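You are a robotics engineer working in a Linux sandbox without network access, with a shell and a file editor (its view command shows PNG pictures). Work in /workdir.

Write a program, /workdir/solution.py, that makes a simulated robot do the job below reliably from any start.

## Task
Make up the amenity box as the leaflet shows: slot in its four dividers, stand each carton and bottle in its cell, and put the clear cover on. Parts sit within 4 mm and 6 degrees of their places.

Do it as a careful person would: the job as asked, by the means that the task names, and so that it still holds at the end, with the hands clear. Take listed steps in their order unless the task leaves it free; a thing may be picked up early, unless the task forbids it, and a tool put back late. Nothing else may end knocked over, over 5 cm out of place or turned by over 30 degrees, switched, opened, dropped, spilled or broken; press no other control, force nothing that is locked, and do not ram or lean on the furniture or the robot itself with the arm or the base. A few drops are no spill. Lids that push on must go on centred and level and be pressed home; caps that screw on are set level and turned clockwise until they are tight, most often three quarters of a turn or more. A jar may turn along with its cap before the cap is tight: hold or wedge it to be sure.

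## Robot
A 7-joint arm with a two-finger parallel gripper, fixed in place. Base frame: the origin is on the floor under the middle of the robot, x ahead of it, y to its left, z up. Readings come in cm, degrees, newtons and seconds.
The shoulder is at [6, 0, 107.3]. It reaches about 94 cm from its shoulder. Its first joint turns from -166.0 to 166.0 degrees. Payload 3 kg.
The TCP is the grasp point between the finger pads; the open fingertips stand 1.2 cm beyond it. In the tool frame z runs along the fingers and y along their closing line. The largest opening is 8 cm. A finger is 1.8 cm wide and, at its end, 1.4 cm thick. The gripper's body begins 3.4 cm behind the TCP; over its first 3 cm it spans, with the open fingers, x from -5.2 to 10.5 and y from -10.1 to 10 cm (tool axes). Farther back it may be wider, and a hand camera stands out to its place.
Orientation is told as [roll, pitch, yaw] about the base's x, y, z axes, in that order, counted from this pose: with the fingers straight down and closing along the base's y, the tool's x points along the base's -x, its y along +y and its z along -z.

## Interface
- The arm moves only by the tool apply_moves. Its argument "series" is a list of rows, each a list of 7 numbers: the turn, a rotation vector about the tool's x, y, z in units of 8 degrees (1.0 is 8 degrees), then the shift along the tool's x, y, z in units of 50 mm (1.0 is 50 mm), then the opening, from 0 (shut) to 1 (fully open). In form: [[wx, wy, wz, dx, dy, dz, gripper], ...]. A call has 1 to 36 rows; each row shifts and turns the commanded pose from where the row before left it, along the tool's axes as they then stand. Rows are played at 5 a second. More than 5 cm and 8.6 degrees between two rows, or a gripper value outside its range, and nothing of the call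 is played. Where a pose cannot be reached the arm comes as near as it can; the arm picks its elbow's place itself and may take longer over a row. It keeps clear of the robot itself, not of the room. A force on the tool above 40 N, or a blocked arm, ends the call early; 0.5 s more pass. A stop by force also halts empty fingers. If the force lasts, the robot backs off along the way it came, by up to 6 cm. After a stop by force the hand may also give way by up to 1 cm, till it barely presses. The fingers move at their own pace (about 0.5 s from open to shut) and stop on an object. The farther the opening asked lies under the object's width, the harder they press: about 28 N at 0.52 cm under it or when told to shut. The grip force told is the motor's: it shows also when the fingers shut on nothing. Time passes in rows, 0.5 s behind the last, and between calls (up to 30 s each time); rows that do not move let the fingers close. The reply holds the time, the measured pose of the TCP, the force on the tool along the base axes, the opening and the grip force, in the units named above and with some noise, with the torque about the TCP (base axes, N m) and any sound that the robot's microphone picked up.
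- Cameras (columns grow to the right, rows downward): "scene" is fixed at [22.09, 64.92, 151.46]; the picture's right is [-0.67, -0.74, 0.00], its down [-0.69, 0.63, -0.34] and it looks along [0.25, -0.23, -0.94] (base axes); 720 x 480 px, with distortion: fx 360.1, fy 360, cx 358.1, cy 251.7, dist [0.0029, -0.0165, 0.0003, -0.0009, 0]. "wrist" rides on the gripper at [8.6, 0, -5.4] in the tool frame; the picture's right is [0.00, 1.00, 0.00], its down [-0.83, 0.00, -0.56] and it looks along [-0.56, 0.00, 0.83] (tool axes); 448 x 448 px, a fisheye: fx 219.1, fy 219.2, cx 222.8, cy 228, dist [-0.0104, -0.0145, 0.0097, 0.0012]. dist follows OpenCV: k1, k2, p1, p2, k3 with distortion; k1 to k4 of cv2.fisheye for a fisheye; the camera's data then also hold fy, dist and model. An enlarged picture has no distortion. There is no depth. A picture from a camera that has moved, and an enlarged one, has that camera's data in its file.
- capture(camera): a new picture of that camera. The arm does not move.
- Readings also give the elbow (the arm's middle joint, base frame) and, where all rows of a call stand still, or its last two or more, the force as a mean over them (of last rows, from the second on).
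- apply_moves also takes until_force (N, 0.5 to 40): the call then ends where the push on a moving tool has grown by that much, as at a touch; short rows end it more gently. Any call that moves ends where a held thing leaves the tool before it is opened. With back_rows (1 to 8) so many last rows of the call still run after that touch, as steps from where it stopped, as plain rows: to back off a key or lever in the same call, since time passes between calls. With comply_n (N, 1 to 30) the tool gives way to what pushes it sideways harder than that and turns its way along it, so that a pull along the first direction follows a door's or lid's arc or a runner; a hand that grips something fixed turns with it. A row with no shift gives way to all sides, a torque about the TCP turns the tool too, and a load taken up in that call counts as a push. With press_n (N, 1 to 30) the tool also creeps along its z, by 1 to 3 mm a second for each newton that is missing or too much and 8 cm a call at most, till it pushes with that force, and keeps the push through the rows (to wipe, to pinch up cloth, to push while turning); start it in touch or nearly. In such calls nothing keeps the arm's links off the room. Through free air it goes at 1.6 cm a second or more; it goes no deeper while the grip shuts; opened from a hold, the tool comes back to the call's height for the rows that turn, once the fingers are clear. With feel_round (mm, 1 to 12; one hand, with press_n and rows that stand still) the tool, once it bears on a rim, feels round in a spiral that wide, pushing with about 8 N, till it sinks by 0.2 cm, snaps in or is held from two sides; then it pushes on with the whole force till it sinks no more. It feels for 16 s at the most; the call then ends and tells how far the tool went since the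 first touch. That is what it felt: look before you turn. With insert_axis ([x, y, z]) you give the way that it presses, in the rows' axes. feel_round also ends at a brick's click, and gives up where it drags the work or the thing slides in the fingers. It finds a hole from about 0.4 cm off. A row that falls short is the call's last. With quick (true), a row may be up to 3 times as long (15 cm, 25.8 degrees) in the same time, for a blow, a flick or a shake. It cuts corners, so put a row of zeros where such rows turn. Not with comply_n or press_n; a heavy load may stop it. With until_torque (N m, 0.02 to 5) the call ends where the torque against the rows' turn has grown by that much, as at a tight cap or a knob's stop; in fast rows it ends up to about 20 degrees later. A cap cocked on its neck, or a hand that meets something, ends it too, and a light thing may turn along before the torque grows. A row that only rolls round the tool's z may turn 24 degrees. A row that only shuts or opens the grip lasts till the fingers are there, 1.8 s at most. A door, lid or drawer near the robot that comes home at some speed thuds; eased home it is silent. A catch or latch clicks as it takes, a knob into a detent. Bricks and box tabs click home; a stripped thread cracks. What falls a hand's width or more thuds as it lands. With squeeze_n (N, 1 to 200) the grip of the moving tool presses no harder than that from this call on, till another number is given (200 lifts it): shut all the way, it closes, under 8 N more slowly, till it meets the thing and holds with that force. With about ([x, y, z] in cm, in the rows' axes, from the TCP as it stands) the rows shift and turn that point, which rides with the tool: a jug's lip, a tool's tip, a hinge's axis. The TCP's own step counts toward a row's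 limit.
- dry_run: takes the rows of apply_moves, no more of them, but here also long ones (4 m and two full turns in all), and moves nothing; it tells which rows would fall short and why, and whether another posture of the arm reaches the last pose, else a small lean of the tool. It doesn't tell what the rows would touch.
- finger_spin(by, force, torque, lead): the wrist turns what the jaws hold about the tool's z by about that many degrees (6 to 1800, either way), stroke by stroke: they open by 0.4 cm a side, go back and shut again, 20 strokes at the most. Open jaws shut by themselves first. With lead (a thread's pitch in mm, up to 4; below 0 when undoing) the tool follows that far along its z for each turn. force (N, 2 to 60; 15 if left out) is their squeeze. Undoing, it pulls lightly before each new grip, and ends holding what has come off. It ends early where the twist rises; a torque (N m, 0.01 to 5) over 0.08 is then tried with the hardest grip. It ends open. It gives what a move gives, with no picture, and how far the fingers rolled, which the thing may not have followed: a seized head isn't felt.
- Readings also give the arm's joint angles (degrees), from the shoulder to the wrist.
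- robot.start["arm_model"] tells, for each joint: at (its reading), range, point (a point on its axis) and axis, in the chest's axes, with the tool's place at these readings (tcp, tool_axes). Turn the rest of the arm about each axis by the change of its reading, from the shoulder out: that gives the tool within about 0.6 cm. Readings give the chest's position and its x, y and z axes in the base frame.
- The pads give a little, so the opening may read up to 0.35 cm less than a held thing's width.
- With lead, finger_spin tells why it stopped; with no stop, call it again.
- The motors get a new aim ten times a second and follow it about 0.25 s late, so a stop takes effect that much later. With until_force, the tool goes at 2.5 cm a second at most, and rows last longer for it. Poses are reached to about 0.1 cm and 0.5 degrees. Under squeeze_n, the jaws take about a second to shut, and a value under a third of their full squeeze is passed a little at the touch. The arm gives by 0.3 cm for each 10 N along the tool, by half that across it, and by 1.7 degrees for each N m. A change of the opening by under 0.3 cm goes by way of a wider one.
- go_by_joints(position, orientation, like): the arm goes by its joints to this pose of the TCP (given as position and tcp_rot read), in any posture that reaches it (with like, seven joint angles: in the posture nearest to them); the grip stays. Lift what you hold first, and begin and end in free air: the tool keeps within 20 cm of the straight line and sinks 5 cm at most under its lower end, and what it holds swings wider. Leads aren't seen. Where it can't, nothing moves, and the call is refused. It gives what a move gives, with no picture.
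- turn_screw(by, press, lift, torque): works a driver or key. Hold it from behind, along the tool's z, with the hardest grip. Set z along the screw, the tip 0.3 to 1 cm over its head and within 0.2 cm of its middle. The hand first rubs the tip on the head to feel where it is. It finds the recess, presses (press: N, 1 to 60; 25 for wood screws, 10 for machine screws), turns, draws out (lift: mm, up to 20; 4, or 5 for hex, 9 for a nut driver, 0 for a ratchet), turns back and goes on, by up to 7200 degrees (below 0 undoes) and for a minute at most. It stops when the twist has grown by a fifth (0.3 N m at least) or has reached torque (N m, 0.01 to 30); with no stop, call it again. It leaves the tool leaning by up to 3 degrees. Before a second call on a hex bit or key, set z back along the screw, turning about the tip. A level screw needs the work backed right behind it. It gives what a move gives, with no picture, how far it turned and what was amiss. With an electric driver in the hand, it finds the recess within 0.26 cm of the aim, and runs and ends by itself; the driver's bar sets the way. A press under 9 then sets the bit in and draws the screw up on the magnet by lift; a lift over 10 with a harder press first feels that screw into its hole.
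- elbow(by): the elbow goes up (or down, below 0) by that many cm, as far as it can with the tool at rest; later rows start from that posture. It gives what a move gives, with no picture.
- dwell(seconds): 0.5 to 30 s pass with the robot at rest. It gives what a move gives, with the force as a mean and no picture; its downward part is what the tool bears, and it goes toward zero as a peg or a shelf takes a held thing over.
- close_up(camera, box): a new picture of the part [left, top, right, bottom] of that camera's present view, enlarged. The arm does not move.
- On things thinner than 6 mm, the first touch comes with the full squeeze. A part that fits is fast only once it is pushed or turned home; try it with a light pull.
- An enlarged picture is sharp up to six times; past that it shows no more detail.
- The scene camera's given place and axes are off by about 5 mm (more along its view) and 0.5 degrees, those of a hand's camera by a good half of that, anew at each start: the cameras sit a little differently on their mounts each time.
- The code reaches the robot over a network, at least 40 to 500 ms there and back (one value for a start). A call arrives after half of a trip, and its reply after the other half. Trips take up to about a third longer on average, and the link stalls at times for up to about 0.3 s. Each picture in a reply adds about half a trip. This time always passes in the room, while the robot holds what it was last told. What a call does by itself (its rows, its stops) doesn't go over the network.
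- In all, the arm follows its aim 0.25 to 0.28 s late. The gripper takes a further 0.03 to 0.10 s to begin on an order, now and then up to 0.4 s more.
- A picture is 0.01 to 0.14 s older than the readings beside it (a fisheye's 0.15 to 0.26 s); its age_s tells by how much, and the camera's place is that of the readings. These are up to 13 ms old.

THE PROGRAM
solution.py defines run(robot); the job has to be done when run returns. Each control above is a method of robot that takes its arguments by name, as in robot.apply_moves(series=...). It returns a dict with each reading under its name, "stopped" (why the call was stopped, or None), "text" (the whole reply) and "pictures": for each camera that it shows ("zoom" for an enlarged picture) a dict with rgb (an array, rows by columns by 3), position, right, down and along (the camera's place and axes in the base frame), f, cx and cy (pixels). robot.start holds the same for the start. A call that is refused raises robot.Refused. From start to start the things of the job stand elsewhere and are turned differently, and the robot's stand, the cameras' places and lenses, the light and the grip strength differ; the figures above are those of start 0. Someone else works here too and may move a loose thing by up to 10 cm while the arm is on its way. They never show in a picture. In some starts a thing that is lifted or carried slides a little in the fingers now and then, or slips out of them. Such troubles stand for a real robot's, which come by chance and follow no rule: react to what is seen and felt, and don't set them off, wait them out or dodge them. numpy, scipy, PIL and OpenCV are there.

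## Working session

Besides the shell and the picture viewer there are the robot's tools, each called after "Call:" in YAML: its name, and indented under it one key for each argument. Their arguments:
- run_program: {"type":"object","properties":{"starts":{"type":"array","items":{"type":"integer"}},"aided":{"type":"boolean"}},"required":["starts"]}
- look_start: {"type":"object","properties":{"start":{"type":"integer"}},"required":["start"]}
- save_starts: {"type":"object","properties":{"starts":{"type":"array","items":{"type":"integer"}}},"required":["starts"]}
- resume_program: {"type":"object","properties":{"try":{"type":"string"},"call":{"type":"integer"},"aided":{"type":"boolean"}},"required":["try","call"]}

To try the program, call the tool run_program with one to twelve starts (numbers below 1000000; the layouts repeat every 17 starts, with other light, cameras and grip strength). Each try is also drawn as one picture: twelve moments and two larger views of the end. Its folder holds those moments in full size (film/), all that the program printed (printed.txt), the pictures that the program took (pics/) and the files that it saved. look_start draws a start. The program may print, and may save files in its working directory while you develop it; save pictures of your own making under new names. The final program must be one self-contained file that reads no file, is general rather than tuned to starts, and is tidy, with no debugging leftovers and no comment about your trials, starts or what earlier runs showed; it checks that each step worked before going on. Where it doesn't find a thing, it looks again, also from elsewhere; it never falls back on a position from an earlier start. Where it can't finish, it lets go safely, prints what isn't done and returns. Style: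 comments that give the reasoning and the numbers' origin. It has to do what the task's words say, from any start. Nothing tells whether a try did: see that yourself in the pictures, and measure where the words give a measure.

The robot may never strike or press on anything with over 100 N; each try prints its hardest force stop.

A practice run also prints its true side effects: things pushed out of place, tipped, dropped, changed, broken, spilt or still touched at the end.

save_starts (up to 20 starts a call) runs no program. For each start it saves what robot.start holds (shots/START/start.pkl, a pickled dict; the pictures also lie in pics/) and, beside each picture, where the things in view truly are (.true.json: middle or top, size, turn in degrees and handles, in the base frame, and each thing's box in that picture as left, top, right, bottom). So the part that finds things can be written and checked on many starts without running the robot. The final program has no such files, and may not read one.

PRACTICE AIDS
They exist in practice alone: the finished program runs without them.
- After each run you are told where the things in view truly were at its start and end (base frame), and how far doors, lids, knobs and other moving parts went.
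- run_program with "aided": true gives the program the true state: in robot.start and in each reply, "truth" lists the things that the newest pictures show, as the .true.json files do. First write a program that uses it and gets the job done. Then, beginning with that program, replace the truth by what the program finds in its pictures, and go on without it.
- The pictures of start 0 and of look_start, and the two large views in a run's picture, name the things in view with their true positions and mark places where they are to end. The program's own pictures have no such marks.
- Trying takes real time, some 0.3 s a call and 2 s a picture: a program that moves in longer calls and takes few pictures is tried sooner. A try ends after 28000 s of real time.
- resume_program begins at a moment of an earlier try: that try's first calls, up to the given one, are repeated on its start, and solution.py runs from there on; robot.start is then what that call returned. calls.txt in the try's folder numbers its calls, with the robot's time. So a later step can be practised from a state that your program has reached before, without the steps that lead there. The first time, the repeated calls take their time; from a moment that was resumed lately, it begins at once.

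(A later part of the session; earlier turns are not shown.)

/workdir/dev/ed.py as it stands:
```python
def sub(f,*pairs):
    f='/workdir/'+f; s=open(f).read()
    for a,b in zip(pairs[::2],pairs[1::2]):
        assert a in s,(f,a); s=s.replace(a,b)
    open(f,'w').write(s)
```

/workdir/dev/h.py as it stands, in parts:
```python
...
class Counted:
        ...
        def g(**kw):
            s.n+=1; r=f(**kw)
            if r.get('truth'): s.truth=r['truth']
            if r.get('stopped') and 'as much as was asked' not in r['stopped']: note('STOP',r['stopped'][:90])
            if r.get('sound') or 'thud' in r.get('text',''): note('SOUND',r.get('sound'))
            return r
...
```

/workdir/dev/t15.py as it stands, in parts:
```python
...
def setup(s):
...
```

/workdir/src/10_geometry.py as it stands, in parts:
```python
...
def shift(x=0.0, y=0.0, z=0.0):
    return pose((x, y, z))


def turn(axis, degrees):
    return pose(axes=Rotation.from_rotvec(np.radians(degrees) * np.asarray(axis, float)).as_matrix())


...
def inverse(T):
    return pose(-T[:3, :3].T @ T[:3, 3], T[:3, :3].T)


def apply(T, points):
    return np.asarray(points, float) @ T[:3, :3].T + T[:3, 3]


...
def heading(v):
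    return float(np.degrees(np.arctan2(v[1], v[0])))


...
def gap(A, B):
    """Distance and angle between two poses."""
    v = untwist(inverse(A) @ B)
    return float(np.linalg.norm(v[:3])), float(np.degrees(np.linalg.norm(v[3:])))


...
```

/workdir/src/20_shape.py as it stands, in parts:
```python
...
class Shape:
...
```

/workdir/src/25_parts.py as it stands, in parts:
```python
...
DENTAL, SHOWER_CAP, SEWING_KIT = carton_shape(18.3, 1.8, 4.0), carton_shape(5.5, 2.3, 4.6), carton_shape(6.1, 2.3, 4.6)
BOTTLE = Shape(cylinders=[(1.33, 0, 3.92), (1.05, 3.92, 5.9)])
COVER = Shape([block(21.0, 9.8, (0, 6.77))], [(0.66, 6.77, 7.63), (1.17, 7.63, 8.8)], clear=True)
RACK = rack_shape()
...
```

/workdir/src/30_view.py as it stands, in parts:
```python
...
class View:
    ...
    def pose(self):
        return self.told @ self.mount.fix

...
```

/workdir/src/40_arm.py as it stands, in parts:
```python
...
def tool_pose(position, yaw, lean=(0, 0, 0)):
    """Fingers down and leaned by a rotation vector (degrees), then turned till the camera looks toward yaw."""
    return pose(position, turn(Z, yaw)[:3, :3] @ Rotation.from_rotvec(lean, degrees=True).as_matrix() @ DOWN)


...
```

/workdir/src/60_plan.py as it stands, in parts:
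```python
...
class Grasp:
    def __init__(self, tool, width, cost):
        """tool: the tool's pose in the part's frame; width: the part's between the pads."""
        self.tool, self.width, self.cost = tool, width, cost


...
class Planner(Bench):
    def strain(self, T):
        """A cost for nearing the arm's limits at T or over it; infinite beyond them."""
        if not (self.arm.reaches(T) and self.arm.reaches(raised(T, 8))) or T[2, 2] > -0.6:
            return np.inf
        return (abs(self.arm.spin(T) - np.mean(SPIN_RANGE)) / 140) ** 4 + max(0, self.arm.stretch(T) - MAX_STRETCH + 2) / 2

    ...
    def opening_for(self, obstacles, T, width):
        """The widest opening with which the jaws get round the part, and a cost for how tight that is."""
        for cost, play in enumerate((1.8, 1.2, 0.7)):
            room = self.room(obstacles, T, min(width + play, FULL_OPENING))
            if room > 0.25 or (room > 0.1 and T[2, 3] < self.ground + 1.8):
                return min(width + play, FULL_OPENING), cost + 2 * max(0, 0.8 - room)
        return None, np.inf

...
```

```bash
cd /workdir && cat src/60_plan.py src/70_hand.py dev/h.py dev/e6.py dev/t24.py dev/build.sh dev/lib.py
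```

```text
# ----------------------------------------------------------------------------------------------
# Choosing a grasp that suits both where a part is and where it is to go.
# ----------------------------------------------------------------------------------------------

HOVER = 4.5  # how far over a grasp the hand stops for a last look
LET_GO = 0.8  # how much the jaws open to let go
# A finger is too thick for the gap beside a carton, so a carton is let go once it is well inside its cell,
# and slides the rest of the way: this far at the most.
MAX_SLIDE = 1.8


class Grasp:
    def __init__(self, tool, width, cost):
        """tool: the tool's pose in the part's frame; width: the part's between the pads."""
        self.tool, self.width, self.cost = tool, width, cost


def holds(part, T):
    """Where the part at T can be held from above: a frame on its top, with z out of it and y the jaws'
    closing line, the part's width and height there, and a cost."""
    shape, up = part.shape, T[2, :3]
    if shape.cylinders and up[2] > 0.7:  # by the bottle's cap or the cover's knob, from any side
        for yaw in range(0, 360, 15):
            yield shift(z=shape.high[2]) @ turn(Z, yaw), 2 * shape.cylinders[-1][0], shape.high[2], 0
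    elif shape is BOTTLE:  # lying, by the top of its body
        radius, _, shoulder = shape.cylinders[0]
        up = unit(up * [1, 1, 0])
        for along in (Z, -Z):
            yield pose((shoulder - 1.4) * Z + radius * up, np.c_[along, np.cross(up, along), up]), 2 * radius, 2 * radius, 0
    else:
        low, high = shape.blocks[0]
        up = np.sign(up) * (np.abs(up) == np.abs(up).max())
        for across in (X, Y, Z, -X, -Y, -Z):
            axes = np.c_[np.cross(across, up), across, up]
            length, width, height = (high - low) @ np.abs(axes)
            for offset in (0, 1.5, -1.5, 3, -3, 4.5, -4.5, 6, -6, 7.8, -7.8):
                if not across @ up and width < FULL_OPENING - 1.5 and abs(offset) <= max(length / 2 - 1.2, 0):
                    unseen = length / 2 + offset > 10.8  # its end would lie past the camera's view
                    yield pose((low + high) / 2, axes) @ shift(offset, 0, height / 2), width, height, abs(offset) / 3 + width / 2 + 2 * unseen


def grasps(part, T):
    """The hand may pitch in the plane between the jaws. The fingertips reach 1.5 cm down the part, the
    height of the pads, or 1.1 where the hand has to stay higher."""
    stances = [(1.5, 0), (1.1, 0)] + [(1.5 + p / 300, s * p) for p in (10, 20, 32, 45) for s in (1, -1)]
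    for (top, width, height, cost), (depth, pitch) in itertools.product(holds(part, T), stances):
        dip = TIP * np.cos(np.radians(pitch)) + 0.9 * abs(np.sin(np.radians(pitch)))  # of the fingers' lowest corner
        z = max(TIP - depth, dip + 0.12 - height)
        yield Grasp(top @ tool_pose(z * Z, 0, pitch * Y), width, cost + abs(pitch) / 8 + (depth < 1.5))


def alike(part, T):
    """The poses in which the part looks as it does at T."""
    return [T @ turn(Z, yaw) for yaw in range(0, 360, part.period or 15)]


class Planner(Bench):
    def strain(self, T):
        """A cost for nearing the arm's limits at T or over it; infinite beyond them."""
        if not (self.arm.reaches(T) and self.arm.reaches(raised(T, 8))) or T[2, 2] > -0.6:
            return np.inf
        return (abs(self.arm.spin(T) - np.mean(SPIN_RANGE)) / 140) ** 4 + max(0, self.arm.stretch(T) - MAX_STRETCH + 2) / 2

    def room(self, obstacles, T, opening):
        """The hand's clearance at T and on the way down to it."""
        return obstacles.clearance(hand_blocks(opening), [raised(T, z) for z in (0, 1.5, 4, 7)])

    def opening_for(self, obstacles, T, width):
        """The widest opening with which the jaws get round the part, and a cost for how tight that is."""
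        for cost, play in enumerate((1.8, 1.2, 0.7)):
            room = self.room(obstacles, T, min(width + play, FULL_OPENING))
            if room > 0.25 or (room > 0.1 and T[2, 3] < self.ground + 1.8):
                return min(width + play, FULL_OPENING), cost + 2 * max(0, 0.8 - room)
        return None, np.inf

    def slide_for(self, obstacles, T, width, most):
        """How far over T the hand has to let go so as to touch nothing; infinite if that is more than most."""
        for slide in np.arange(0, most + 0.01, 0.15):
            if obstacles.clearance(hand_blocks(width + LET_GO), raised(T, slide)) > 0.15:
                return slide if self.room(obstacles, raised(T, slide), width + LET_GO) > 0.1 else np.inf
        return np.inf

    def plan(self, part, targets, most):
        """The cheapest (grasp, opening, target) among the (cost, pose) targets, or None. The cheap test of
        reach orders the pairs; the dear one of clearance stops once no later pair can win."""
        obstacles, pairs, openings, best = self.obstacles(part), [], {}, (np.inf, None)
        for grasp in grasps(part, part.pose):
            cost = grasp.cost + self.strain(part.pose @ grasp.tool)
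            if cost < np.inf:
                pairs += [(cost + more + self.strain(T @ grasp.tool), grasp, T) for more, T in targets]
        for cost, grasp, T in sorted(pairs, key=lambda pair: pair[0]):
            if cost >= best[0]:
                break
            if grasp not in openings:
                openings[grasp] = self.opening_for(obstacles, part.pose @ grasp.tool, grasp.width)
            opening, tightness = openings[grasp]
            if cost + tightness < best[0]:
                cost += tightness + 1.5 * self.slide_for(obstacles, T @ grasp.tool, grasp.width, most)
                best = min(best, (cost, (grasp, opening, T)), key=lambda b: b[0])
        return best[1]

    def plan_packing(self, part):
        return self.plan(part, [(0, T) for T in alike(part, self.box.pose @ part.place)], MAX_SLIDE)

    def on_dresser(self, shape, T, margin):
        top, half = self.top
        return (np.abs(apply(inverse(top) @ T, shape.corners)[:, :2]) < np.array(half) - margin).all()

    def free_spots(self, part, rest, count=40):
        """The best (cost, pose) pairs for setting the part down as in rest: near to where it is, well within
        the arm's reach, and with room round it for the fingers."""
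        obstacles, spots = self.obstacles(part), []
        rest = shift(*-apply(rest, part.shape.middle)[:2]) @ rest
        corners = apply(rest, part.shape.corners)
        bulk = np.array([[corners.min(0) * [1, 1, 0] + [-0.5, -0.5, 2.1], corners.max(0) + [0.5, 0.5, 2.1]]])
        here = part.pose[:3, 3]
        bearing = self.arm.polar(here)[1]
        for radius, aside, yaw in itertools.product(range(52, 78, 3), range(-36, 37, 3), range(0, 180, 30) if part.period else [0]):
            T = pose(self.arm.around(radius, bearing + aside, self.ground)) @ turn(Z, bearing + yaw)
            if self.on_dresser(part.shape, T @ rest, 2.5):
                room = obstacles.clearance(bulk, T)
                if room > 0.6:
                    spots.append((np.linalg.norm(T[:3, 3] - here) / 10 + 3 * (obstacles.ENOUGH - room), T))
        turns = range(0, 360, 180 if part.period else 45)
        return [(cost, T @ turn(Z, yaw) @ rest) for cost, T in sorted(spots, key=lambda spot: spot[0])[:count] for yaw in turns]

    def plan_parking(self, part):
        """A move to a free spot, from which the part can then be packed."""
        spots, here = self.free_spots(part, np.eye(4)), part.pose
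        for _ in range(4):
            plan = self.plan(part, spots, 0.3)
            if not plan:
                return None
            part.pose = plan[2]
            onward, part.pose = self.plan_packing(part), here
            if onward:
                return plan
            spots = [(cost, T) for cost, T in spots if gap(T, plan[2])[0] > 5]
        return None

    def roomier_box(self):
        """The least shift and turn of the box that lets the hand pass the leaflet at each place still to be filled;
        None if it passes already, or if nothing near is free. The box stays within 4 cm and 15 degrees."""
        leaflet = Obstacles([(LEAFLET_BULK, self.leaflet.pose)])
        others = self.obstacles(self.box, *[p for p in self.parts if p.holder is self.box])
        hands = [[p.place @ tool_pose((0, 0, p.shape.high[2] - 0.3), yaw) for yaw in (0, 180)]
                 for p in self.parts if p.holder is not self.box and p.shape in (PLAIN, GROOVED, DENTAL)]
        moves = spread(np.arange(-3, 3.1, 0.5), np.arange(-4, 4.1, 0.5), np.arange(-15, 16, 5))
        costs = np.hypot(moves[:, 0], moves[:, 1]) + np.abs(moves[:, 2]) / 8
        rim = BOX.hulls[:1] + 0.9 * Z  # its base, lifted off the dresser, which is no obstacle to it
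        for room in (0.8, 0.3):
            for x, y, yaw in moves[np.argsort(costs)]:
                T = self.box.pose @ shift(x, y) @ turn(Z, yaw)
                if all(max(leaflet.clearance(hand_blocks(3), T @ H) for H in pair) > 0.3 + room / 2 * any((x, y, yaw)) for pair in hands):
                    if not any((x, y, yaw)):
                        return None
                    if np.hypot(x, y) <= 4 and self.on_dresser(BOX, T, 1) and others.clearance(rim, T) > room:
                        return T
        return None
# ----------------------------------------------------------------------------------------------
# Handling one part: taking it, carrying it, lowering it into its place.
# ----------------------------------------------------------------------------------------------


# Cartons keep their shape up to 18 N and stay dented after 30; the bottles get the same care.
SOFT, SOFT_GRIP, FIRM_GRIP = (DENTAL, SHOWER_CAP, SEWING_KIT, BOTTLE), 12, 28


class Handler(Planner):
    def sight(self, thing, slide=0.7):
        """Looks closely from where the hand is. True, with the pose updated, if the thing is about where it was."""
        if thing.holder and not self.sight(thing.holder):
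            return False
        view, screens = self.eye.close(apply(thing.pose, thing.shape.corners)), self.screens(thing)
        swivel = np.clip(30 * slide / thing.shape.size[0], 1, 8) * bool(thing.period)
        spans = (slide, 0.15, 0, 6, 0, swivel / 2) if thing.holder else (slide, slide, 0, 0, 0, swivel)  # it can lean in a clip
        T, share = fit([view], thing.shape, thing.pose, spans, screens, footing(thing.pose))
        note(f"sight {thing.name[:7]} {share:.2f} {thing.looks([view], T, screens):.2f}", untwist(inverse(thing.pose) @ T) * [10, 10, 10, 57.3, 57.3, 57.3])  #D
        # The colours count for less here: seen this steeply, a part's side mirrors its surroundings.
        if share < 0.5 or thing.looks([view], T, screens) < 0.12:
            return False
        self.move(thing, T)
        return True

    def pick(self, part, grasp, opening):
        arm = self.arm
        arm.grip = opening / FULL_OPENING
        self.go(raised(part.pose @ grasp.tool, HOVER))
        if not self.sight(part):
            part.pose = None
            raise Trouble(f"the {part.name} is no longer where it was")
        goal = part.pose @ grasp.tool
        arm.follow([raised(goal, 2.5)] * 2)
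        if not arm.follow([goal], step=0.4, rest=1, until_force=6):
            raise Trouble(f"the hand touched something on its way to the {part.name}")
        held = inverse(arm.at) @ part.pose
        arm.set_opening(0, squeeze_n=SOFT_GRIP if part.shape in SOFT else FIRM_GRIP)
        arm.play(arm.still(2))
        note(f"closed {arm.opening} of {grasp.width:.2f}", untwist(grasp.tool @ held)[:3] * 10)  #D
        if not max(0.15, grasp.width - 0.45) < arm.opening < grasp.width + 0.25:
            arm.set_opening(opening)
            raise Trouble(f"the jaws did not shut on the {part.name}")
        # The pads centre the part between them and square it up.
        way = inverse(grasp.tool)
        off = untwist(held @ grasp.tool) * [1, 0, 1, 0, 1, 0]
        self.load, self.width, part.holder = (part, twist(off) @ way), grasp.width, None
        self.carry([raised(arm.at, 1.2)], 0.4)  # slowly out of the rack's clips
        self.carry(self.route(arm.at)[:1])

    def carry(self, path, step=3.0, **options):
        """As Arm.follow, and makes sure that the part is still held."""
        arrived = self.arm.follow(path, step, **options)
        if self.arm.opening < max(0.15, self.width - 0.5) or "left the tool" in (self.arm.reply["stopped"] or ""):
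            (part, held), self.load = self.load, None
            part.pose = None
            raise Trouble(f"the {part.name} slipped out of the fingers")
        return arrived

    def measure_load(self):
        """Finds how the part sits in the hand now, since it may slide and pivot between the pads. Returns the pictures."""
        part, held = self.load
        corners = apply(held, part.shape.corners)
        crops = [corners]
        if np.ptp(corners[:, 0]) > 12:  # a long part is seen edge on, and its ends need enlarging one by one
            ends = corners[np.argsort(corners[:, 0])]
            crops = [np.r_[end, end + 3 * side * X + 1.5 * Y, end - 1.5 * Y] for end, side in ((ends[:4], 1), (ends[4:], -1))]
        views = [self.eye.close(apply(self.arm.at, crop)) for crop in crops]
        hand = views[0].hand
        swivel = 6 if part.shape is COVER else 0.7 * bool(part.period)  # a round knob can spin in the jaws
        T, share = refit(views, part.shape, hand @ held, (0.15, 0.1, 0.1, 0.7, 1.5, min(swivel, 1.5)),
                         (1.0, 0.1, 0.7, 0.7, 10, swivel), self.screens(part), hand)
        note(f"load {share:.2f}", untwist(inverse(hand) @ T @ inverse(held)) * [10, 10, 10, 57.3, 57.3, 57.3])  #D
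        self.load = part, inverse(hand) @ T
        return views

    def measure_box(self, views=()):
        views = [*views, self.eye.close(apply(self.box.pose, BOX.corners))]
        T, share = refit(views, BOX, self.box.pose, (0.12, 0.12, 0, 0, 0, 0.6), (0.8, 0.8, 0, 0, 0, 3), self.screens(self.box))
        note(f"box {share:.2f}", untwist(inverse(self.box.pose) @ T)[[0, 1, 5]] * [10, 10, 57.3])  #D
        if share < 0.45:
            raise Trouble("the box is no longer where it was")
        self.move(self.box, T)
        return views[-1]

    def put_in(self, part, place):
        """Lowers the held part into its place, given in the box's frame, and lets go."""
        arm = self.arm

        def hand_at(height):
            return raised(self.box.pose @ place, height) @ inverse(self.load[1])

        # Heights over its seat: where the part meets the box's walls, and where it first meets anything.
        walls = RIM - place[2, 3]
        entry = walls if part.shape in (PLAIN, GROOVED, COVER) else SHEET_HEIGHT
        over = max([entry] + [apply(p.pose, p.shape.corners)[:, 2].max() - self.ground - place[2, 3] for p in self.parts
                              if p.holder is self.box and part.shape is not GROOVED])
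        if not self.carry(self.route(hand_at(over + 2.5)), rest=2):
            raise Trouble(f"the move was stopped: {arm.reply['stopped']}")
        self.measure_box(self.measure_load())
        for attempt in range(5):
            self.carry([hand_at(over + 1.0)] * 2)
            self.carry([hand_at(entry + 0.8)], 0.4, rest=1, until_force=4)
            self.measure_box(self.measure_load())
            slide = self.slide_for(self.obstacles(), hand_at(0), self.width, MAX_SLIDE + 0.3)
            if slide == np.inf:
                raise Trouble(f"the hand has no room to let go of the {part.name}")
            self.carry([hand_at(entry + 0.5)], 0.2)
            inside = max(slide, walls - 0.7)
            for _ in range(2):  # the slot's lead-in may push hard enough for one stop
                if self.carry([hand_at(inside)], 0.1, until_force=4):
                    break
                note("stop", arm.force, arm.reply["torque"])  #D
            self.measure_load()
            miss = apply(arm.at @ self.load[1], part.shape.corners) - apply(raised(self.box.pose @ place, inside), part.shape.corners)
            note(f"slide {slide:.2f} high {miss[:, 2].min():.2f} {miss[:, 2].max():.2f}", arm.force)  #D
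            if miss[:, 2].max() < 0.4:
                break
        else:
            raise Trouble(f"the {part.name} does not go into its place")
        if slide < inside:
            self.carry([hand_at(slide or -0.15)], 0.2, until_force=4)
            note("end", (inverse(self.box.pose @ place) @ arm.at @ self.load[1])[:3, 3], arm.force)  #D
        self.let_go(self.box.pose @ place)
        part.holder = self.box

    def let_go(self, T):
        """Opens just enough, and draws the fingers straight up off the part, which is expected to settle at T."""
        self.arm.set_opening(self.width + LET_GO)
        self.load[0].pose, self.load = T, None
        self.arm.follow([raised(self.arm.at, 2.5)], 0.8)

    def look_in(self, part):
        """Looks into the box from its front, where heights show, and fits the part there. Returns the agreement."""
        radius, bearing = self.arm.polar(self.box.pose[:3, 3])
        self.go(tool_pose(self.arm.around(radius - 5, bearing, self.ground + 15), bearing))
        views = [self.measure_box(), self.eye.close(apply(part.pose, part.shape.corners))]
        screens, pitch = self.screens(part), np.clip(60 / part.shape.size[0], 3, 6)
        T, share = fit(views, part.shape, part.pose, (0.25, 0.25, 0.6, 3, pitch, 2 * bool(part.period)), screens)
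        note(f"look_in {share:.2f} {part.looks(views, T, screens):.2f}", untwist(inverse(part.pose) @ T) * [10, 10, 10, 57.3, 57.3, 57.3])  #D
        return share
import pickle, time
np.set_printoptions(precision=1,suppress=True,linewidth=170)
CUR=[]
def note(*a): print('   ',CUR[0].n if CUR else '',*a,flush=True)
class Counted:
    def __init__(s,robot): s._r=robot; s.n=0; s.start=robot.start; s.Refused=robot.Refused; s.truth=None; CUR[:]=[s]
    def __getattr__(s,k):
        f=getattr(s._r,k)
        def g(**kw):
            s.n+=1; r=f(**kw)
            if r.get('truth'): s.truth=r['truth']
            if r.get('stopped') and 'as much as was asked' not in r['stopped']: note('STOP',r['stopped'][:90])
            if r.get('sound') or 'thud' in r.get('text',''): note('SOUND',r.get('sound'))
            return r
        return g
SHOTS=[]
_view=Eye.view
def _v(self,p):
    v=_view(self,p); SHOTS.append(dict(p,rgb=cv2.imencode('.webp',p['rgb'],[cv2.IMWRITE_WEBP_QUALITY,97])[1],tag=str(self.robot.n),hand=v.hand,width=v.opening,fix=self.mount.fix.copy(),wood=self.mount.wood.copy(),truth=self.robot.truth,
        things=[(t.pose,t.holder and t.holder.name) for t in (BENCH[0].leaflet,BENCH[0].box,BENCH[0].rack,*BENCH[0].parts)],load=BENCH[0].load and (BENCH[0].parts.index(BENCH[0].load[0]),BENCH[0].load[1]))); return v
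Eye.view=_v
BENCH=[]
_init=Bench.__init__
def _i(self,robot): _init(self,robot); BENCH[:]=[self]
Bench.__init__=_i
PLAINS=('ground','top','width')
def save(b,tag):
    st=dict(start={k:v for k,v in b.robot.start.items()},n=b.robot.n,fix=b.eye.mount.fix,wood=b.eye.mount.wood,grip=b.arm.grip,bias=b.arm.bias,**{k:getattr(b,k,None) for k in PLAINS},
        things=[dict(pose=t.pose,holder=t.holder and t.holder.name,last=getattr(t,'last',None)) for t in (b.leaflet,b.box,b.rack,*b.parts)],load=b.load and (b.parts.index(b.load[0]),b.load[1]),reply={k:v for k,v in b.arm.reply.items() if k!='pictures'})
    if tag!='survey': st['start']=dict(st['start'],pictures={'wrist':st['start']['pictures']['wrist']})
    pickle.dump(st,open(f'state_{tag}.pkl','wb')); print(f'[state {tag} at call {b.robot.n}]',flush=True)
def restore(robot,path,cls):
    st=pickle.load(open(path,'rb')); r=Counted(robot); r.start=st['start']; r.n=st['n']; b=cls(r)
    b.eye.mount.fix,b.eye.mount.wood,b.arm.grip,b.arm.bias=[st[k] for k in('fix','wood','grip','bias')]
    for k in PLAINS: setattr(b,k,st.get(k))
    for t,d in zip((b.leaflet,b.box,b.rack,*b.parts),st['things']): vars(t).update(d if isinstance(d,dict) else dict(pose=d[0],holder='rack' if t in b.parts[:4] else None)); t.holder=t.holder and getattr(b,t.holder)
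    b.rack.shape=RACK; b.load=st['load'] and (b.parts[st['load'][0]],st['load'][1]); b.arm.take(st['reply'])
    return b
def dump(): pickle.dump(SHOTS,open('shots.pkl','wb'))
def run(robot):
    b=Handler(Counted(robot)); arm=b.arm
    try:
        b.survey(); save(b,'survey')
        for k,p in enumerate(b.parts):
            t=time.time(); plan=b.plan_packing(p)
            if not plan: print(p.name,'NO PLAN'); break
            grasp,opening,T=plan; place=inverse(b.box.pose)@T
            print(p.name,grasp.tool[:3,3],yaw_and_lean(T@grasp.tool)[1],flush=True)
            b.pick(p,grasp,opening); b.put_in(p,place); b.look_in(p)
    except Trouble as e:
        print('TROUBLE',e); b.eye.wide()
    finally: dump()
from t15 import *
from lay import truths
class F2:
    def __init__(s,n): s.start=pickle.load(open(f'/workdir/shots/{n}/start.pkl','rb'))
def tbench(n,cls=None):
    b=(cls or Planner)(F2(n)); L=truths(n); by=lambda k:[t for t in L if t['name']==k]
    b.box.pose=fr(by('amenity box')[0]); b.rack.shape=RACK; b.rack.pose=fr(by('divider rack')[0])@turn(Z,90)
    b.leaflet.pose=fr(by('leaflet')[0])@shift(y=-7.25)@b.leaflet.upright
    for p,T in zip(b.parts,IN_RACK): p.pose,p.holder=b.rack.pose@T,b.rack
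    for k,(nm,i) in zip(range(4,11),[('dental kit carton',0),('dental kit carton',1),('shower cap carton',0),('sewing kit carton',0),('lotion bottle',0),('lotion bottle',1),('clear cover',0)]): b.parts[k].pose=fr(by(nm)[i])
    ref=setup(44); sg=np.sign(b.box.pose[1,3]); T=ref.top[0].copy()
    if sg<0: T=shift(T[0,3],-T[1,3],80)@turn(Z,-135)
    b.top=T,ref.top[1]; return b
def desc(b,p,r):
    g,o,T=r; A=p.pose@g.tool; B=T@g.tool; sl=b.slide_for(b.obstacles(p),B,g.width,MAX_SLIDE)
    return f'{p.name[:6]} x{g.tool[0,3]:.0f} p{yaw_and_lean(A)[1][1]:.0f} o{o-g.width:.1f} d{sl:.1f}{" W"*(g.width>3)}'.replace(' x0','').replace(' x-0','').replace(' p0','').replace(' p-0','').replace(' o1.8','').replace(' d0.0','')
if __name__=='__main__':
  for s in map(int,sys.argv[1:]):
    try: b=setup(s) if s>30 else tbench(s)
    except IndexError: print(s,'incomplete'); continue
    t0=time.time(); out=[]
    T=b.roomier_box()
    if T is not None: out.append(f'ROOM {(untwist(inverse(b.box.pose)@T)*[1,1,1,1,1,57.3])[[0,1,5]].round(1)}'); b.box.pose=T
    for p in b.parts:
        r=b.plan_packing(p)
        if not r:
            r=b.plan_parking(p)
            if r: out.append('PARK '+desc(b,p,r)); p.pose=r[2]; r=b.plan_packing(p)
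        out.append(desc(b,p,r) if r else p.name[:6]+f' NONE r{b.arm.polar(p.pose[:3,3])[0]:.0f} a{wrap(heading(p.pose[:3,0])-b.arm.polar(p.pose[:3,3])[1],180):.0f}')
        p.pose=b.box.pose@p.place; p.holder=b.box
    print(s,s%17,round(time.time()-t0,1),'; '.join(out),flush=True)
#!/bin/bash
# usage: [FINAL=1] build.sh [extra files appended after the sources]
cd /workdir
python3 - "$@" <<'P'
import sys,glob,os
parts=[open(f).read().strip('\n') for f in sorted(glob.glob('src/*.py'))+sys.argv[1:]]
text='\n\n\n'.join(parts)+'\n'
if os.environ.get('FINAL'): text=''.join(l for l in text.splitlines(True) if not l.rstrip().endswith('#D'))
open('solution.py','w').write(text)
P
python3 -m py_compile solution.py
import glob,sys,pickle,json
sys.path.insert(0,'/workdir/dev')
for _f in sorted(glob.glob('/workdir/src/*.py')):
    exec(compile(open(_f).read(),_f,'exec'))
from mont import mont
np.set_printoptions(precision=3,suppress=True,linewidth=170)
def bright(rgb):
    im=rgb[:,:,::-1].astype(np.float32)
    return np.clip((im/max(np.percentile(im,99.5),60))**.8*250,0,255).astype(np.uint8).copy()
```

```bash
cd /workdir && cat dev/t15.py dev/lay.py dev/shots.py dev/t20.py dev/ed.py; ls shots; ls runs/021_start44 runs/010_start44
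```

```text
from t13 import *
def setup(s):
    f=f'bench{s}.pkl'; b=Planner(Fake())
    import os
    if not os.path.exists(f):
        m,V,by=data(s,'010'); b.eye.mount=m
        wides=[V[f'survey{k}'] for k in range(5)]; closes=[V[f'surveyzoom{k}'] for k in range(5)]; m.balance(closes)
        m.fix,b.box.pose=cal[s]; plan=Plan(wides,b.box.pose[:3,3],55); b.outline_dresser(plan); b.sort_out(plan,closes)
        print(s,'; '.join(f'{t.name[:7]} ({err(t,by)})' for t in (b.leaflet,b.rack)))
        pickle.dump((b.top,[t.pose for t in b.standing()]),open(f,'wb'))
    b.top,P=pickle.load(open(f,'rb')); b.rack.shape=RACK
    for t,T in zip((b.leaflet,b.box,b.rack,*b.parts),P): t.pose=T
    return b
if __name__=='__main__':
  for s in S[int(sys.argv[1]):int(sys.argv[2])]:
    b=setup(s); t0=time.time(); out=[]
    for p in b.parts:
        r=b.plan_packing(p)
        if r:
            g,o,T=r; A=p.pose@g.tool; B=T@g.tool; sl=b.slide_for(b.obstacles(p),B,g.width,MAX_SLIDE)
            out.append(f'{p.name[:6]} x{g.tool[0,3]:.0f} p{yaw_and_lean(A)[1][1]:.0f} s{b.arm.spin(A):.0f}>{b.arm.spin(B):.0f} o{o-g.width:.1f} d{sl:.1f}'.replace(' x0','').replace(' x-0','').replace(' p0','').replace(' p-0','').replace(' o1.8','').replace(' d0.0',''))
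        else: out.append(p.name[:6]+' NONE')
        p.pose=b.box.pose@p.place; p.packed=True
    print(s,s%17,round(time.time()-t0,1),'; '.join(out))
from lib import *
def truths(s):
    out={}
    for f in sorted(glob.glob(f'/workdir/shots/{s}/pics/*.true.json')):
        d=json.load(open(f)); L=d['things'] if isinstance(d,dict) and 'things' in d else d
        for t in L:
            if 'size' not in t: continue
            key=(t['name'],round(t['centre'][0]),round(t['centre'][1])); out[key]=t
    return list(out.values())
if __name__=='__main__':
    ims=[]
    for s in range(17):
        L=truths(s); b=[t for t in L if t['name']=='amenity box']
        sg=1 if np.mean([t['centre'][1] for t in L])>0 else -1
        R=turn(Z,-45*sg)[:2,:2]
        im=np.full((230,500,3),255,np.uint8); k=4
        px=lambda p:np.rint(np.c_[250-(p@R.T)[:,1]*k,230-((p@R.T)[:,0]-50)*k]).astype(np.int32)
        for r in(70,80,90):
            a=np.radians(np.arange(-180,181,2)); cv2.polylines(im,[px(np.c_[6+r*np.cos(a),r*np.sin(a)])],False,(200,200,200))
        for t in L:
            c=np.array([[1,1],[1,-1],[-1,-1],[-1,1]])*np.array(t['size'][:2])/2@turn(Z,t['yaw'])[:2,:2].T+t['centre'][:2]
            col={'amenity box':(0,80,160),'leaflet':(0,0,0),'clear cover':(160,160,0),'lotion bottle':(0,180,180),'dental kit carton':(200,0,0),'shower cap carton':(200,0,200),'sewing kit carton':(0,120,255)}.get(t['name'],(100,100,100))
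            cv2.polylines(im,[px(c)],True,col,1,cv2.LINE_AA)
            if t['name']=='amenity box': cv2.line(im,*px(c[1:3]),(0,0,255),2)
        cv2.putText(im,f'{s} n={len(L)}',(4,14),0,.5,(0,0,0)); cv2.rectangle(im,(0,0),(499,229),(0,0,0)); ims.append(im)
    mont(ims,3,'a.png')
from lib import *
from model import draw
U=np.array([10,10,10,57.3,57.3,57.3])
def note(*a): print('   ',*a)
def shots(run):
    d=glob.glob(f'/workdir/runs/{run}*')[0]
    L=pickle.load(open(f'{d}/shots.pkl','rb')); out={}
    for s in L:
        if s['rgb'].ndim<3: s['rgb']=cv2.imdecode(s['rgb'],1)
        m=Mount(); m.fix=s['fix']; m.wood=s['wood']; v=View(s,m,s['hand'],s['width']); v.tag=s['tag']; v.raw=s; out[int(s['tag'])]=v
    return out
def state(run,tag): return pickle.load(open(glob.glob(f'/workdir/runs/{run}*/state_{tag}.pkl')[0],'rb'))
def items(v):
    th=[*fixtures(),*parts()]; ld=v.raw['load']; out=[]
    if v.raw['things'][3][0] is not None or v.raw['things'][3][1]: th[2].shape=RACK
    for k,(t,(T,p)) in enumerate(zip(th,v.raw['things'])):
        if ld and ld[0]==k-3: T=v.hand@ld[1]
        if T is not None: out.append((t.shape,T))
    return out
if __name__=='__main__':
    # shots.py RUN cols scale [-]call...   (negative: no overlay)
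    S=shots(sys.argv[1])
    if len(sys.argv)==2: print(list(S)); sys.exit()
    mont([draw(S[abs(int(a))],items(S[int(a)]) if int(a)>0 else [],float(sys.argv[3])) for a in sys.argv[4:] if abs(int(a)) in S],int(sys.argv[2]),'/workdir/dev/a.png')
from shots import *
import time
def multi(views,shape,held,screens):
    hand=views[0].hand; out=[]
    for z,p in itertools.product((-.3,0.15,.6,1.05),(-9,-4.5,0,4.5,9)):
        T,sh=fit(views,shape,hand@shift(z=z)@turn(Y,p)@held,(.5,.05,.3,.5,3,.7),screens,hand); out.append((sh,untwist(inverse(hand)@T@inverse(held))*U))
    return sorted(out,key=lambda o:-o[0])
S=shots('020'); P=parts()
for ids in ((145,146),(172,173),(177,178),(182,183),(199,),(203,)):
    V=[S[i] for i in ids]; k,held=V[0].raw['load']; sh=P[k].shape; H=V[0].hand; sc=[i for i in items(V[0])][:-1]
    sc=[(s,T) for s,T in items(V[0]) if gap(T,H@held)[0]>.01]
    T,share=fit(V,sh,H@held,(0.15, 0.1, 0.1, 0.7, 1.5,.7),sc,H); print(ids,round(share,2),untwist(inverse(H)@T@inverse(held))*U)
    t=time.time(); o=multi(V,sh,held,sc); print('  ',round(time.time()-t,1),'s',*[f'\n     {a:.2f} {b.round(1)}' for a,b in o[:4]])
def sub(f,*pairs):
    f='/workdir/'+f; s=open(f).read()
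    for a,b in zip(pairs[::2],pairs[1::2]):
        assert a in s,(f,a); s=s.replace(a,b)
    open(f,'w').write(s)
0
1
10
11
12
13
14
15
16
2
3
4
5
6
7
8
9
runs/010_start44:
calls.txt
film
film.png
pics
printed.txt
shots.pkl
solution.py
truth.pkl

runs/021_start44:
calls.txt
film
film.png
pics
printed.txt
shots.pkl
solution.py
```

View /workdir/start0/pics/000_scene.png

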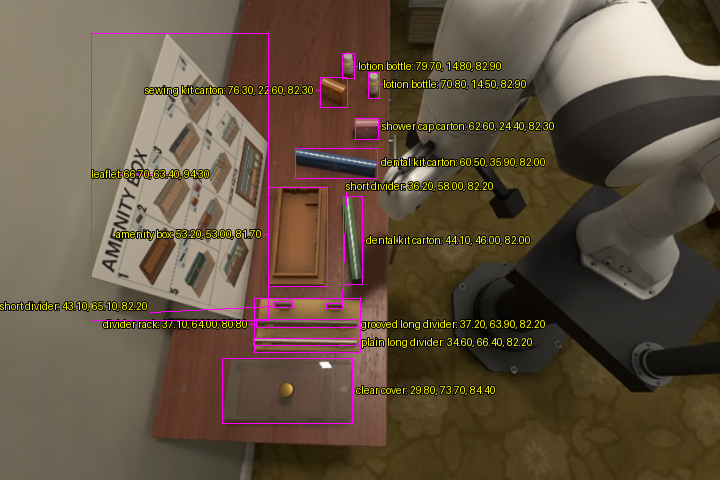

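```bash
cd /workdir/dev && python3 - <<'P'
from ed import sub
sub('dev/t24.py','" W"*(g.width>3)','" W"*int(g.width>3)',
"""    ref=setup(44); sg=np.sign(b.box.pose[1,3]); T=ref.top[0].copy()
    if sg<0: T=shift(T[0,3],-T[1,3],80)@turn(Z,-135)
    b.top=T,ref.top[1]; return b""",
"""    sg=np.sign(b.box.pose[1,3]); R=turn(Z,-45 if sg>0 else -135)
    pts=np.concatenate([apply(inverse(R)@t.pose,t.shape.corners) for t in (b.box,b.rack,*b.parts)])
    front=pts[:,1].min()-2.0; b.top=R@shift(pts[:,0].mean(),front+20.5,80),(69,20.5); return b""")
P
(timeout 500 python3 t24.py 36 39 41 42 43 44 45 46 47 > /tmp/a.txt 2>&1 &); timeout 500 python3 t24.py 48 49 50 0 1 3 4 6; sleep 5; cat /tmp/a.txt
```

```text
48 14 18.2 plain ; groove; left s; right ; blue d d0.4; green  d1.6; shower d1.2; sewing d1.2; left b; right  p-10; cover p-20
49 15 23.8 plain  x2; groove; left s; right ; blue d d0.9; green  d1.6; shower d1.2; sewing d1.2; left b; right ; cover
50 16 20.0 plain  x-6; groove; left s; right ; blue d d0.9; green  d1.6; shower NONE r86 a60; sewing d1.2; left b; right ; cover p-10
0 0 14.9 ROOM [-0.  -2.5  0. ]; plain  x-3 o0.7; groove; left s; right ; blue d d0.9; green  d1.6; shower d1.2; sewing d1.2; left b; right ; cover
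1 incomplete
3 incomplete
4 incomplete
6 incomplete
36 2 29.8 ROOM [-0.  -2.5  5. ]; plain ; groove; left s; right ; blue d d0.4; green  d1.6; shower d1.2; sewing d1.2; left b; right ; cover
39 5 25.6 ROOM [-0.  -2.5  0. ]; plain ; groove; left s; right ; blue d d0.9; green  d1.6; shower d1.2; sewing d1.2; left b; right ; cover p-10
41 7 16.7 plain  x-8; groove; left s; right ; blue d d0.9; green  d1.6; shower d1.2; sewing d1.2; left b; right ; cover p-10
```

```bash
cd /workdir/dev && sleep 100; cat /tmp/a.txt; python3 lay.py
```

```text
36 2 29.8 ROOM [-0.  -2.5  5. ]; plain ; groove; left s; right ; blue d d0.4; green  d1.6; shower d1.2; sewing d1.2; left b; right ; cover
39 5 25.6 ROOM [-0.  -2.5  0. ]; plain ; groove; left s; right ; blue d d0.9; green  d1.6; shower d1.2; sewing d1.2; left b; right ; cover p-10
41 7 16.7 plain  x-8; groove; left s; right ; blue d d0.9; green  d1.6; shower d1.2; sewing d1.2; left b; right ; cover p-10
42 8 10.0 ROOM [-0. -1.  0.]; plain  x2; groove; left s; right ; blue d d0.9; green  d1.6; shower d1.1; PARK sewing p-20 W; sewing d1.2; left b; right ; cover
43 9 7.2 ROOM [-0. -2.  0.]; plain  x-8 o0.7; groove x-2; left s; right  p-10 d0.6; blue d d0.9; green  d1.6; shower d1.2; sewing d1.2; left b; right ; cover p-20
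44 10 5.9 plain  x2; groove; left s; right  p-10 d0.6; blue d d0.4; green  d1.6; shower d1.2; sewing d1.2; left b; right ; cover
45 11 7.6 plain  x-6; groove; left s; right ; blue d x-6 d0.9; green  d1.6; shower d1.2; sewing x2 p-32 d1.5; left b; right ; cover
46 12 8.0 plain ; groove; left s; right ; blue d d0.9; green  NONE r88 a-55; shower d1.1; sewing d1.2; left b; right ; cover
47 13 9.0 ROOM [ 0. -1.  0.]; plain ; groove; left s; right ; blue d d0.9; green  d1.6; shower d1.2; sewing x-2 d1.2; left b; right ; cover
```

View /workdir/dev/a.png

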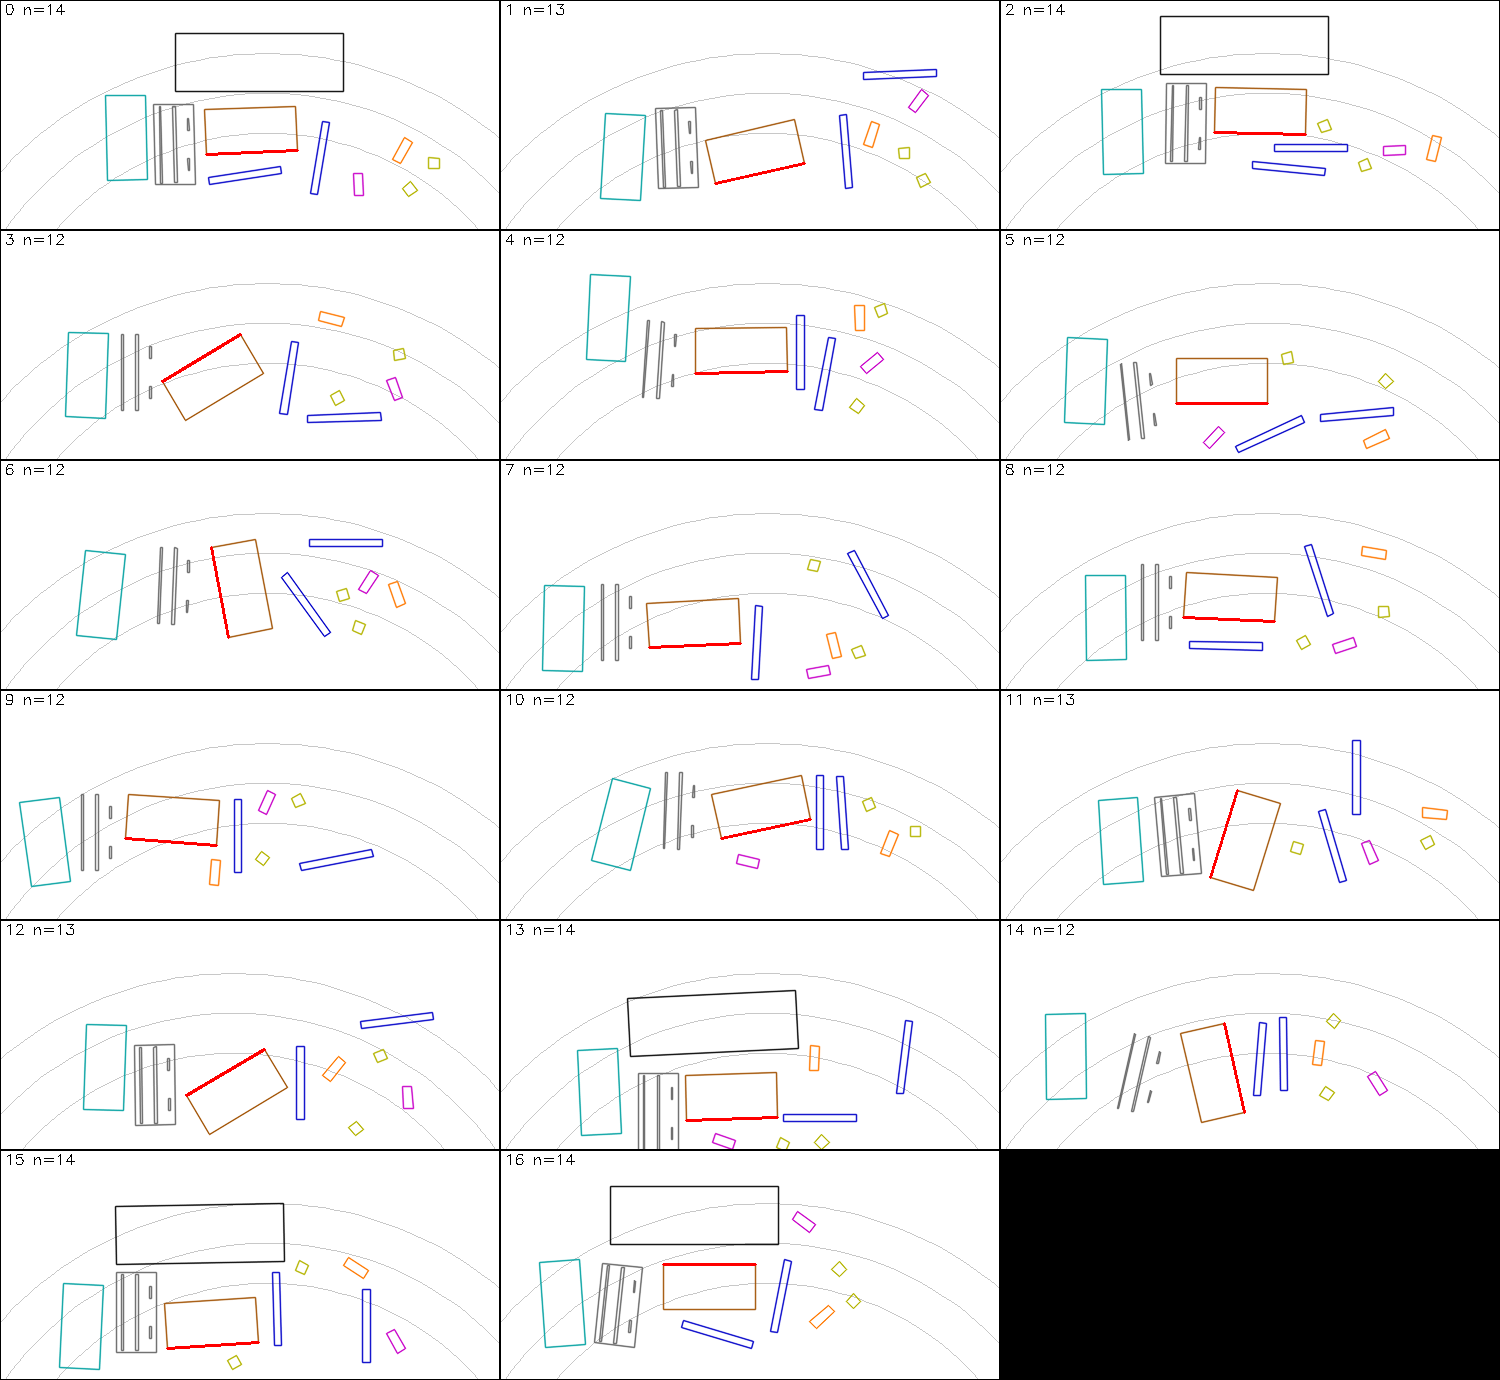

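```bash
cd /workdir/dev && python3 - <<'P'
from ed import sub
sub('src/60_plan.py',
'''    def __init__(self, tool, width, cost):
        """tool: the tool's pose in the part's frame; width: the part's between the pads."""
        self.tool, self.width, self.cost = tool, width, cost
''','''    def __init__(self, tool, width, cost, approach=None, span=None):
        """tool: the tool's pose in the part's frame; width: the part's between the pads. approach, span: the
        same before the jaws shut, if they meet the part askew and turn it."""
        self.tool, self.width, self.cost = tool, width, cost
        self.approach, self.span = (tool, width) if approach is None else (approach, span)
''',
'''            yield shift(z=shape.high[2]) @ turn(Z, yaw), 2 * shape.cylinders[-1][0], shape.high[2], 0
''','''            yield shift(z=shape.high[2]) @ turn(Z, yaw), 2 * shape.cylinders[-1][0], shape.high[2] - shape.cylinders[0][1], 0
''',
'''def grasps(part, T):
    """The hand may pitch in the plane between the jaws. The fingertips reach 1.5 cm down the part, the
    height of the pads, or 1.1 where the hand has to stay higher."""
''','''def grasps(part, T, rolls):
    """The hand may pitch in the plane between the jaws. The fingertips reach 1.5 cm down the part, the
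    height of the pads, or 1.1 where the hand has to stay higher. For a carton out of reach otherwise,
    the hand may also roll; the shutting jaws then tip the carton square to them."""
''',
'''        yield Grasp(top @ tool_pose(z * Z, 0, pitch * Y), width, cost + abs(pitch) / 8 + (depth < 1.5))
''','''        tool, cost = tool_pose(z * Z, 0, pitch * Y), cost + abs(pitch) / 8 + (depth < 1.5)
        for roll in rolls:
            rolled = shift(z=-depth / 2) @ turn(X, roll) @ shift(z=depth / 2) @ tool
            span = (width + depth * abs(np.sin(np.radians(roll)))) / np.cos(np.radians(roll))
            yield Grasp(top @ tool, width, cost + abs(roll) / 4, top @ rolled, span)
''',
'''    def plan(self, part, targets, most):''','''    def plan(self, part, targets, most, rolls=(0,)):''',
'''        for grasp in grasps(part, part.pose):
            cost = grasp.cost + self.strain(part.pose @ grasp.tool)''','''        for grasp in grasps(part, part.pose, rolls):
            cost = grasp.cost + self.strain(part.pose @ grasp.approach)''',
'''self.opening_for(obstacles, part.pose @ grasp.tool, grasp.width)''','''self.opening_for(obstacles, part.pose @ grasp.approach, grasp.span)''',
'''            plan = self.plan(part, spots, 0.3)
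''','''            plan = self.plan(part, spots, 0.3)
            if not plan and part.shape in CARTONS:
                plan = self.plan(part, spots, 0.3, (10, -10, 17, -17, 24, -24, 30, -30))
''')
sub('src/60_plan.py','''    def __init__(self, tool, width, cost, approach=None, span=None):''','''    def __init__(self, tool, width, cost, approach, span):''',
'''        self.tool, self.width, self.cost = tool, width, cost
        self.approach, self.span = (tool, width) if approach is None else (approach, span)
''','''        self.tool, self.width, self.cost, self.approach, self.span = tool, width, cost, approach, span
''')
sub('src/25_parts.py','''BOTTLE = Shape(''','''CARTONS = DENTAL, SHOWER_CAP, SEWING_KIT
BOTTLE = Shape(''')
sub('dev/t24.py','''o{o-g.width:.1f} d''','''o{o-g.span:.1f}{f" ROLL{gap(g.tool,g.approach)[1]:.0f}"*int(g.span>g.width+.01)} d''',
"""    b.box.pose=fr(by('amenity box')[0]); b.rack.shape=RACK; b.rack.pose=fr(by('divider rack')[0])@turn(Z,90)
    b.leaflet.pose=fr(by('leaflet')[0])@shift(y=-7.25)@b.leaflet.upright
""","""    b.box.pose=fr(by('amenity box')[0]); b.rack.shape=RACK; b.rack.pose=fr(by('grooved long divider')[0]); b.rack.pose[2,3]=80
    sh=np.mean([t['centre'] for t in by('short divider')],0)
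    b.rack.pose=pose(b.rack.pose[:3,3])@turn(Z,heading(sh-b.rack.pose[:3,3])+90)
    sg=np.sign(b.box.pose[1,3])
    b.leaflet.pose=(fr(by('leaflet')[0])@shift(y=-7.25) if by('leaflet') else pose(b.box.pose[:3,3])@turn(Z,-45 if sg>0 else -135)@shift(y=15))@b.leaflet.upright
""")
P
(timeout 500 python3 t24.py 46 50 > /tmp/a.txt 2>&1 &); timeout 500 python3 t24.py 1 3 4 6; sleep 1; cat /tmp/a.txt
```

```text
1 1 26.7 plain  x3; groove; left s; right ; blue d NONE r91 a-67; green  x-2 d1.6; shower x2 p-20 d1.5; sewing d1.2; left b; right ; cover
3 3 56.9 plain  x-6; groove; left s; right ; blue d d0.9; green  x-3 d1.6; shower d1.2; PARK sewing ROLL10; sewing d1.2; left b; right ; cover p-10
4 4 15.8 plain ; groove; left s; right ; blue d d0.9; green  d1.6; shower d1.2; sewing x2 p-20 d1.5; left b; right  p-32 d0.1; cover p-45
6 6 63.9 plain ; groove; left s; right ; blue d d0.9; PARK green  ROLL17; green  d1.6; shower d1.2; sewing d1.2; left b; right ; cover p-10
46 12 58.7 plain ; groove; left s; right ; blue d d0.9; PARK green  x8 p20 ROLL10 d0.3; green  d1.6; shower d1.1; sewing d1.2; left b; right ; cover
50 16 37.4 plain  x-6; groove; left s; right ; blue d d0.9; green  d1.6; PARK shower x-2 p-32 ROLL10; shower d1.2; sewing d1.2; left b; right ; cover p-10
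```

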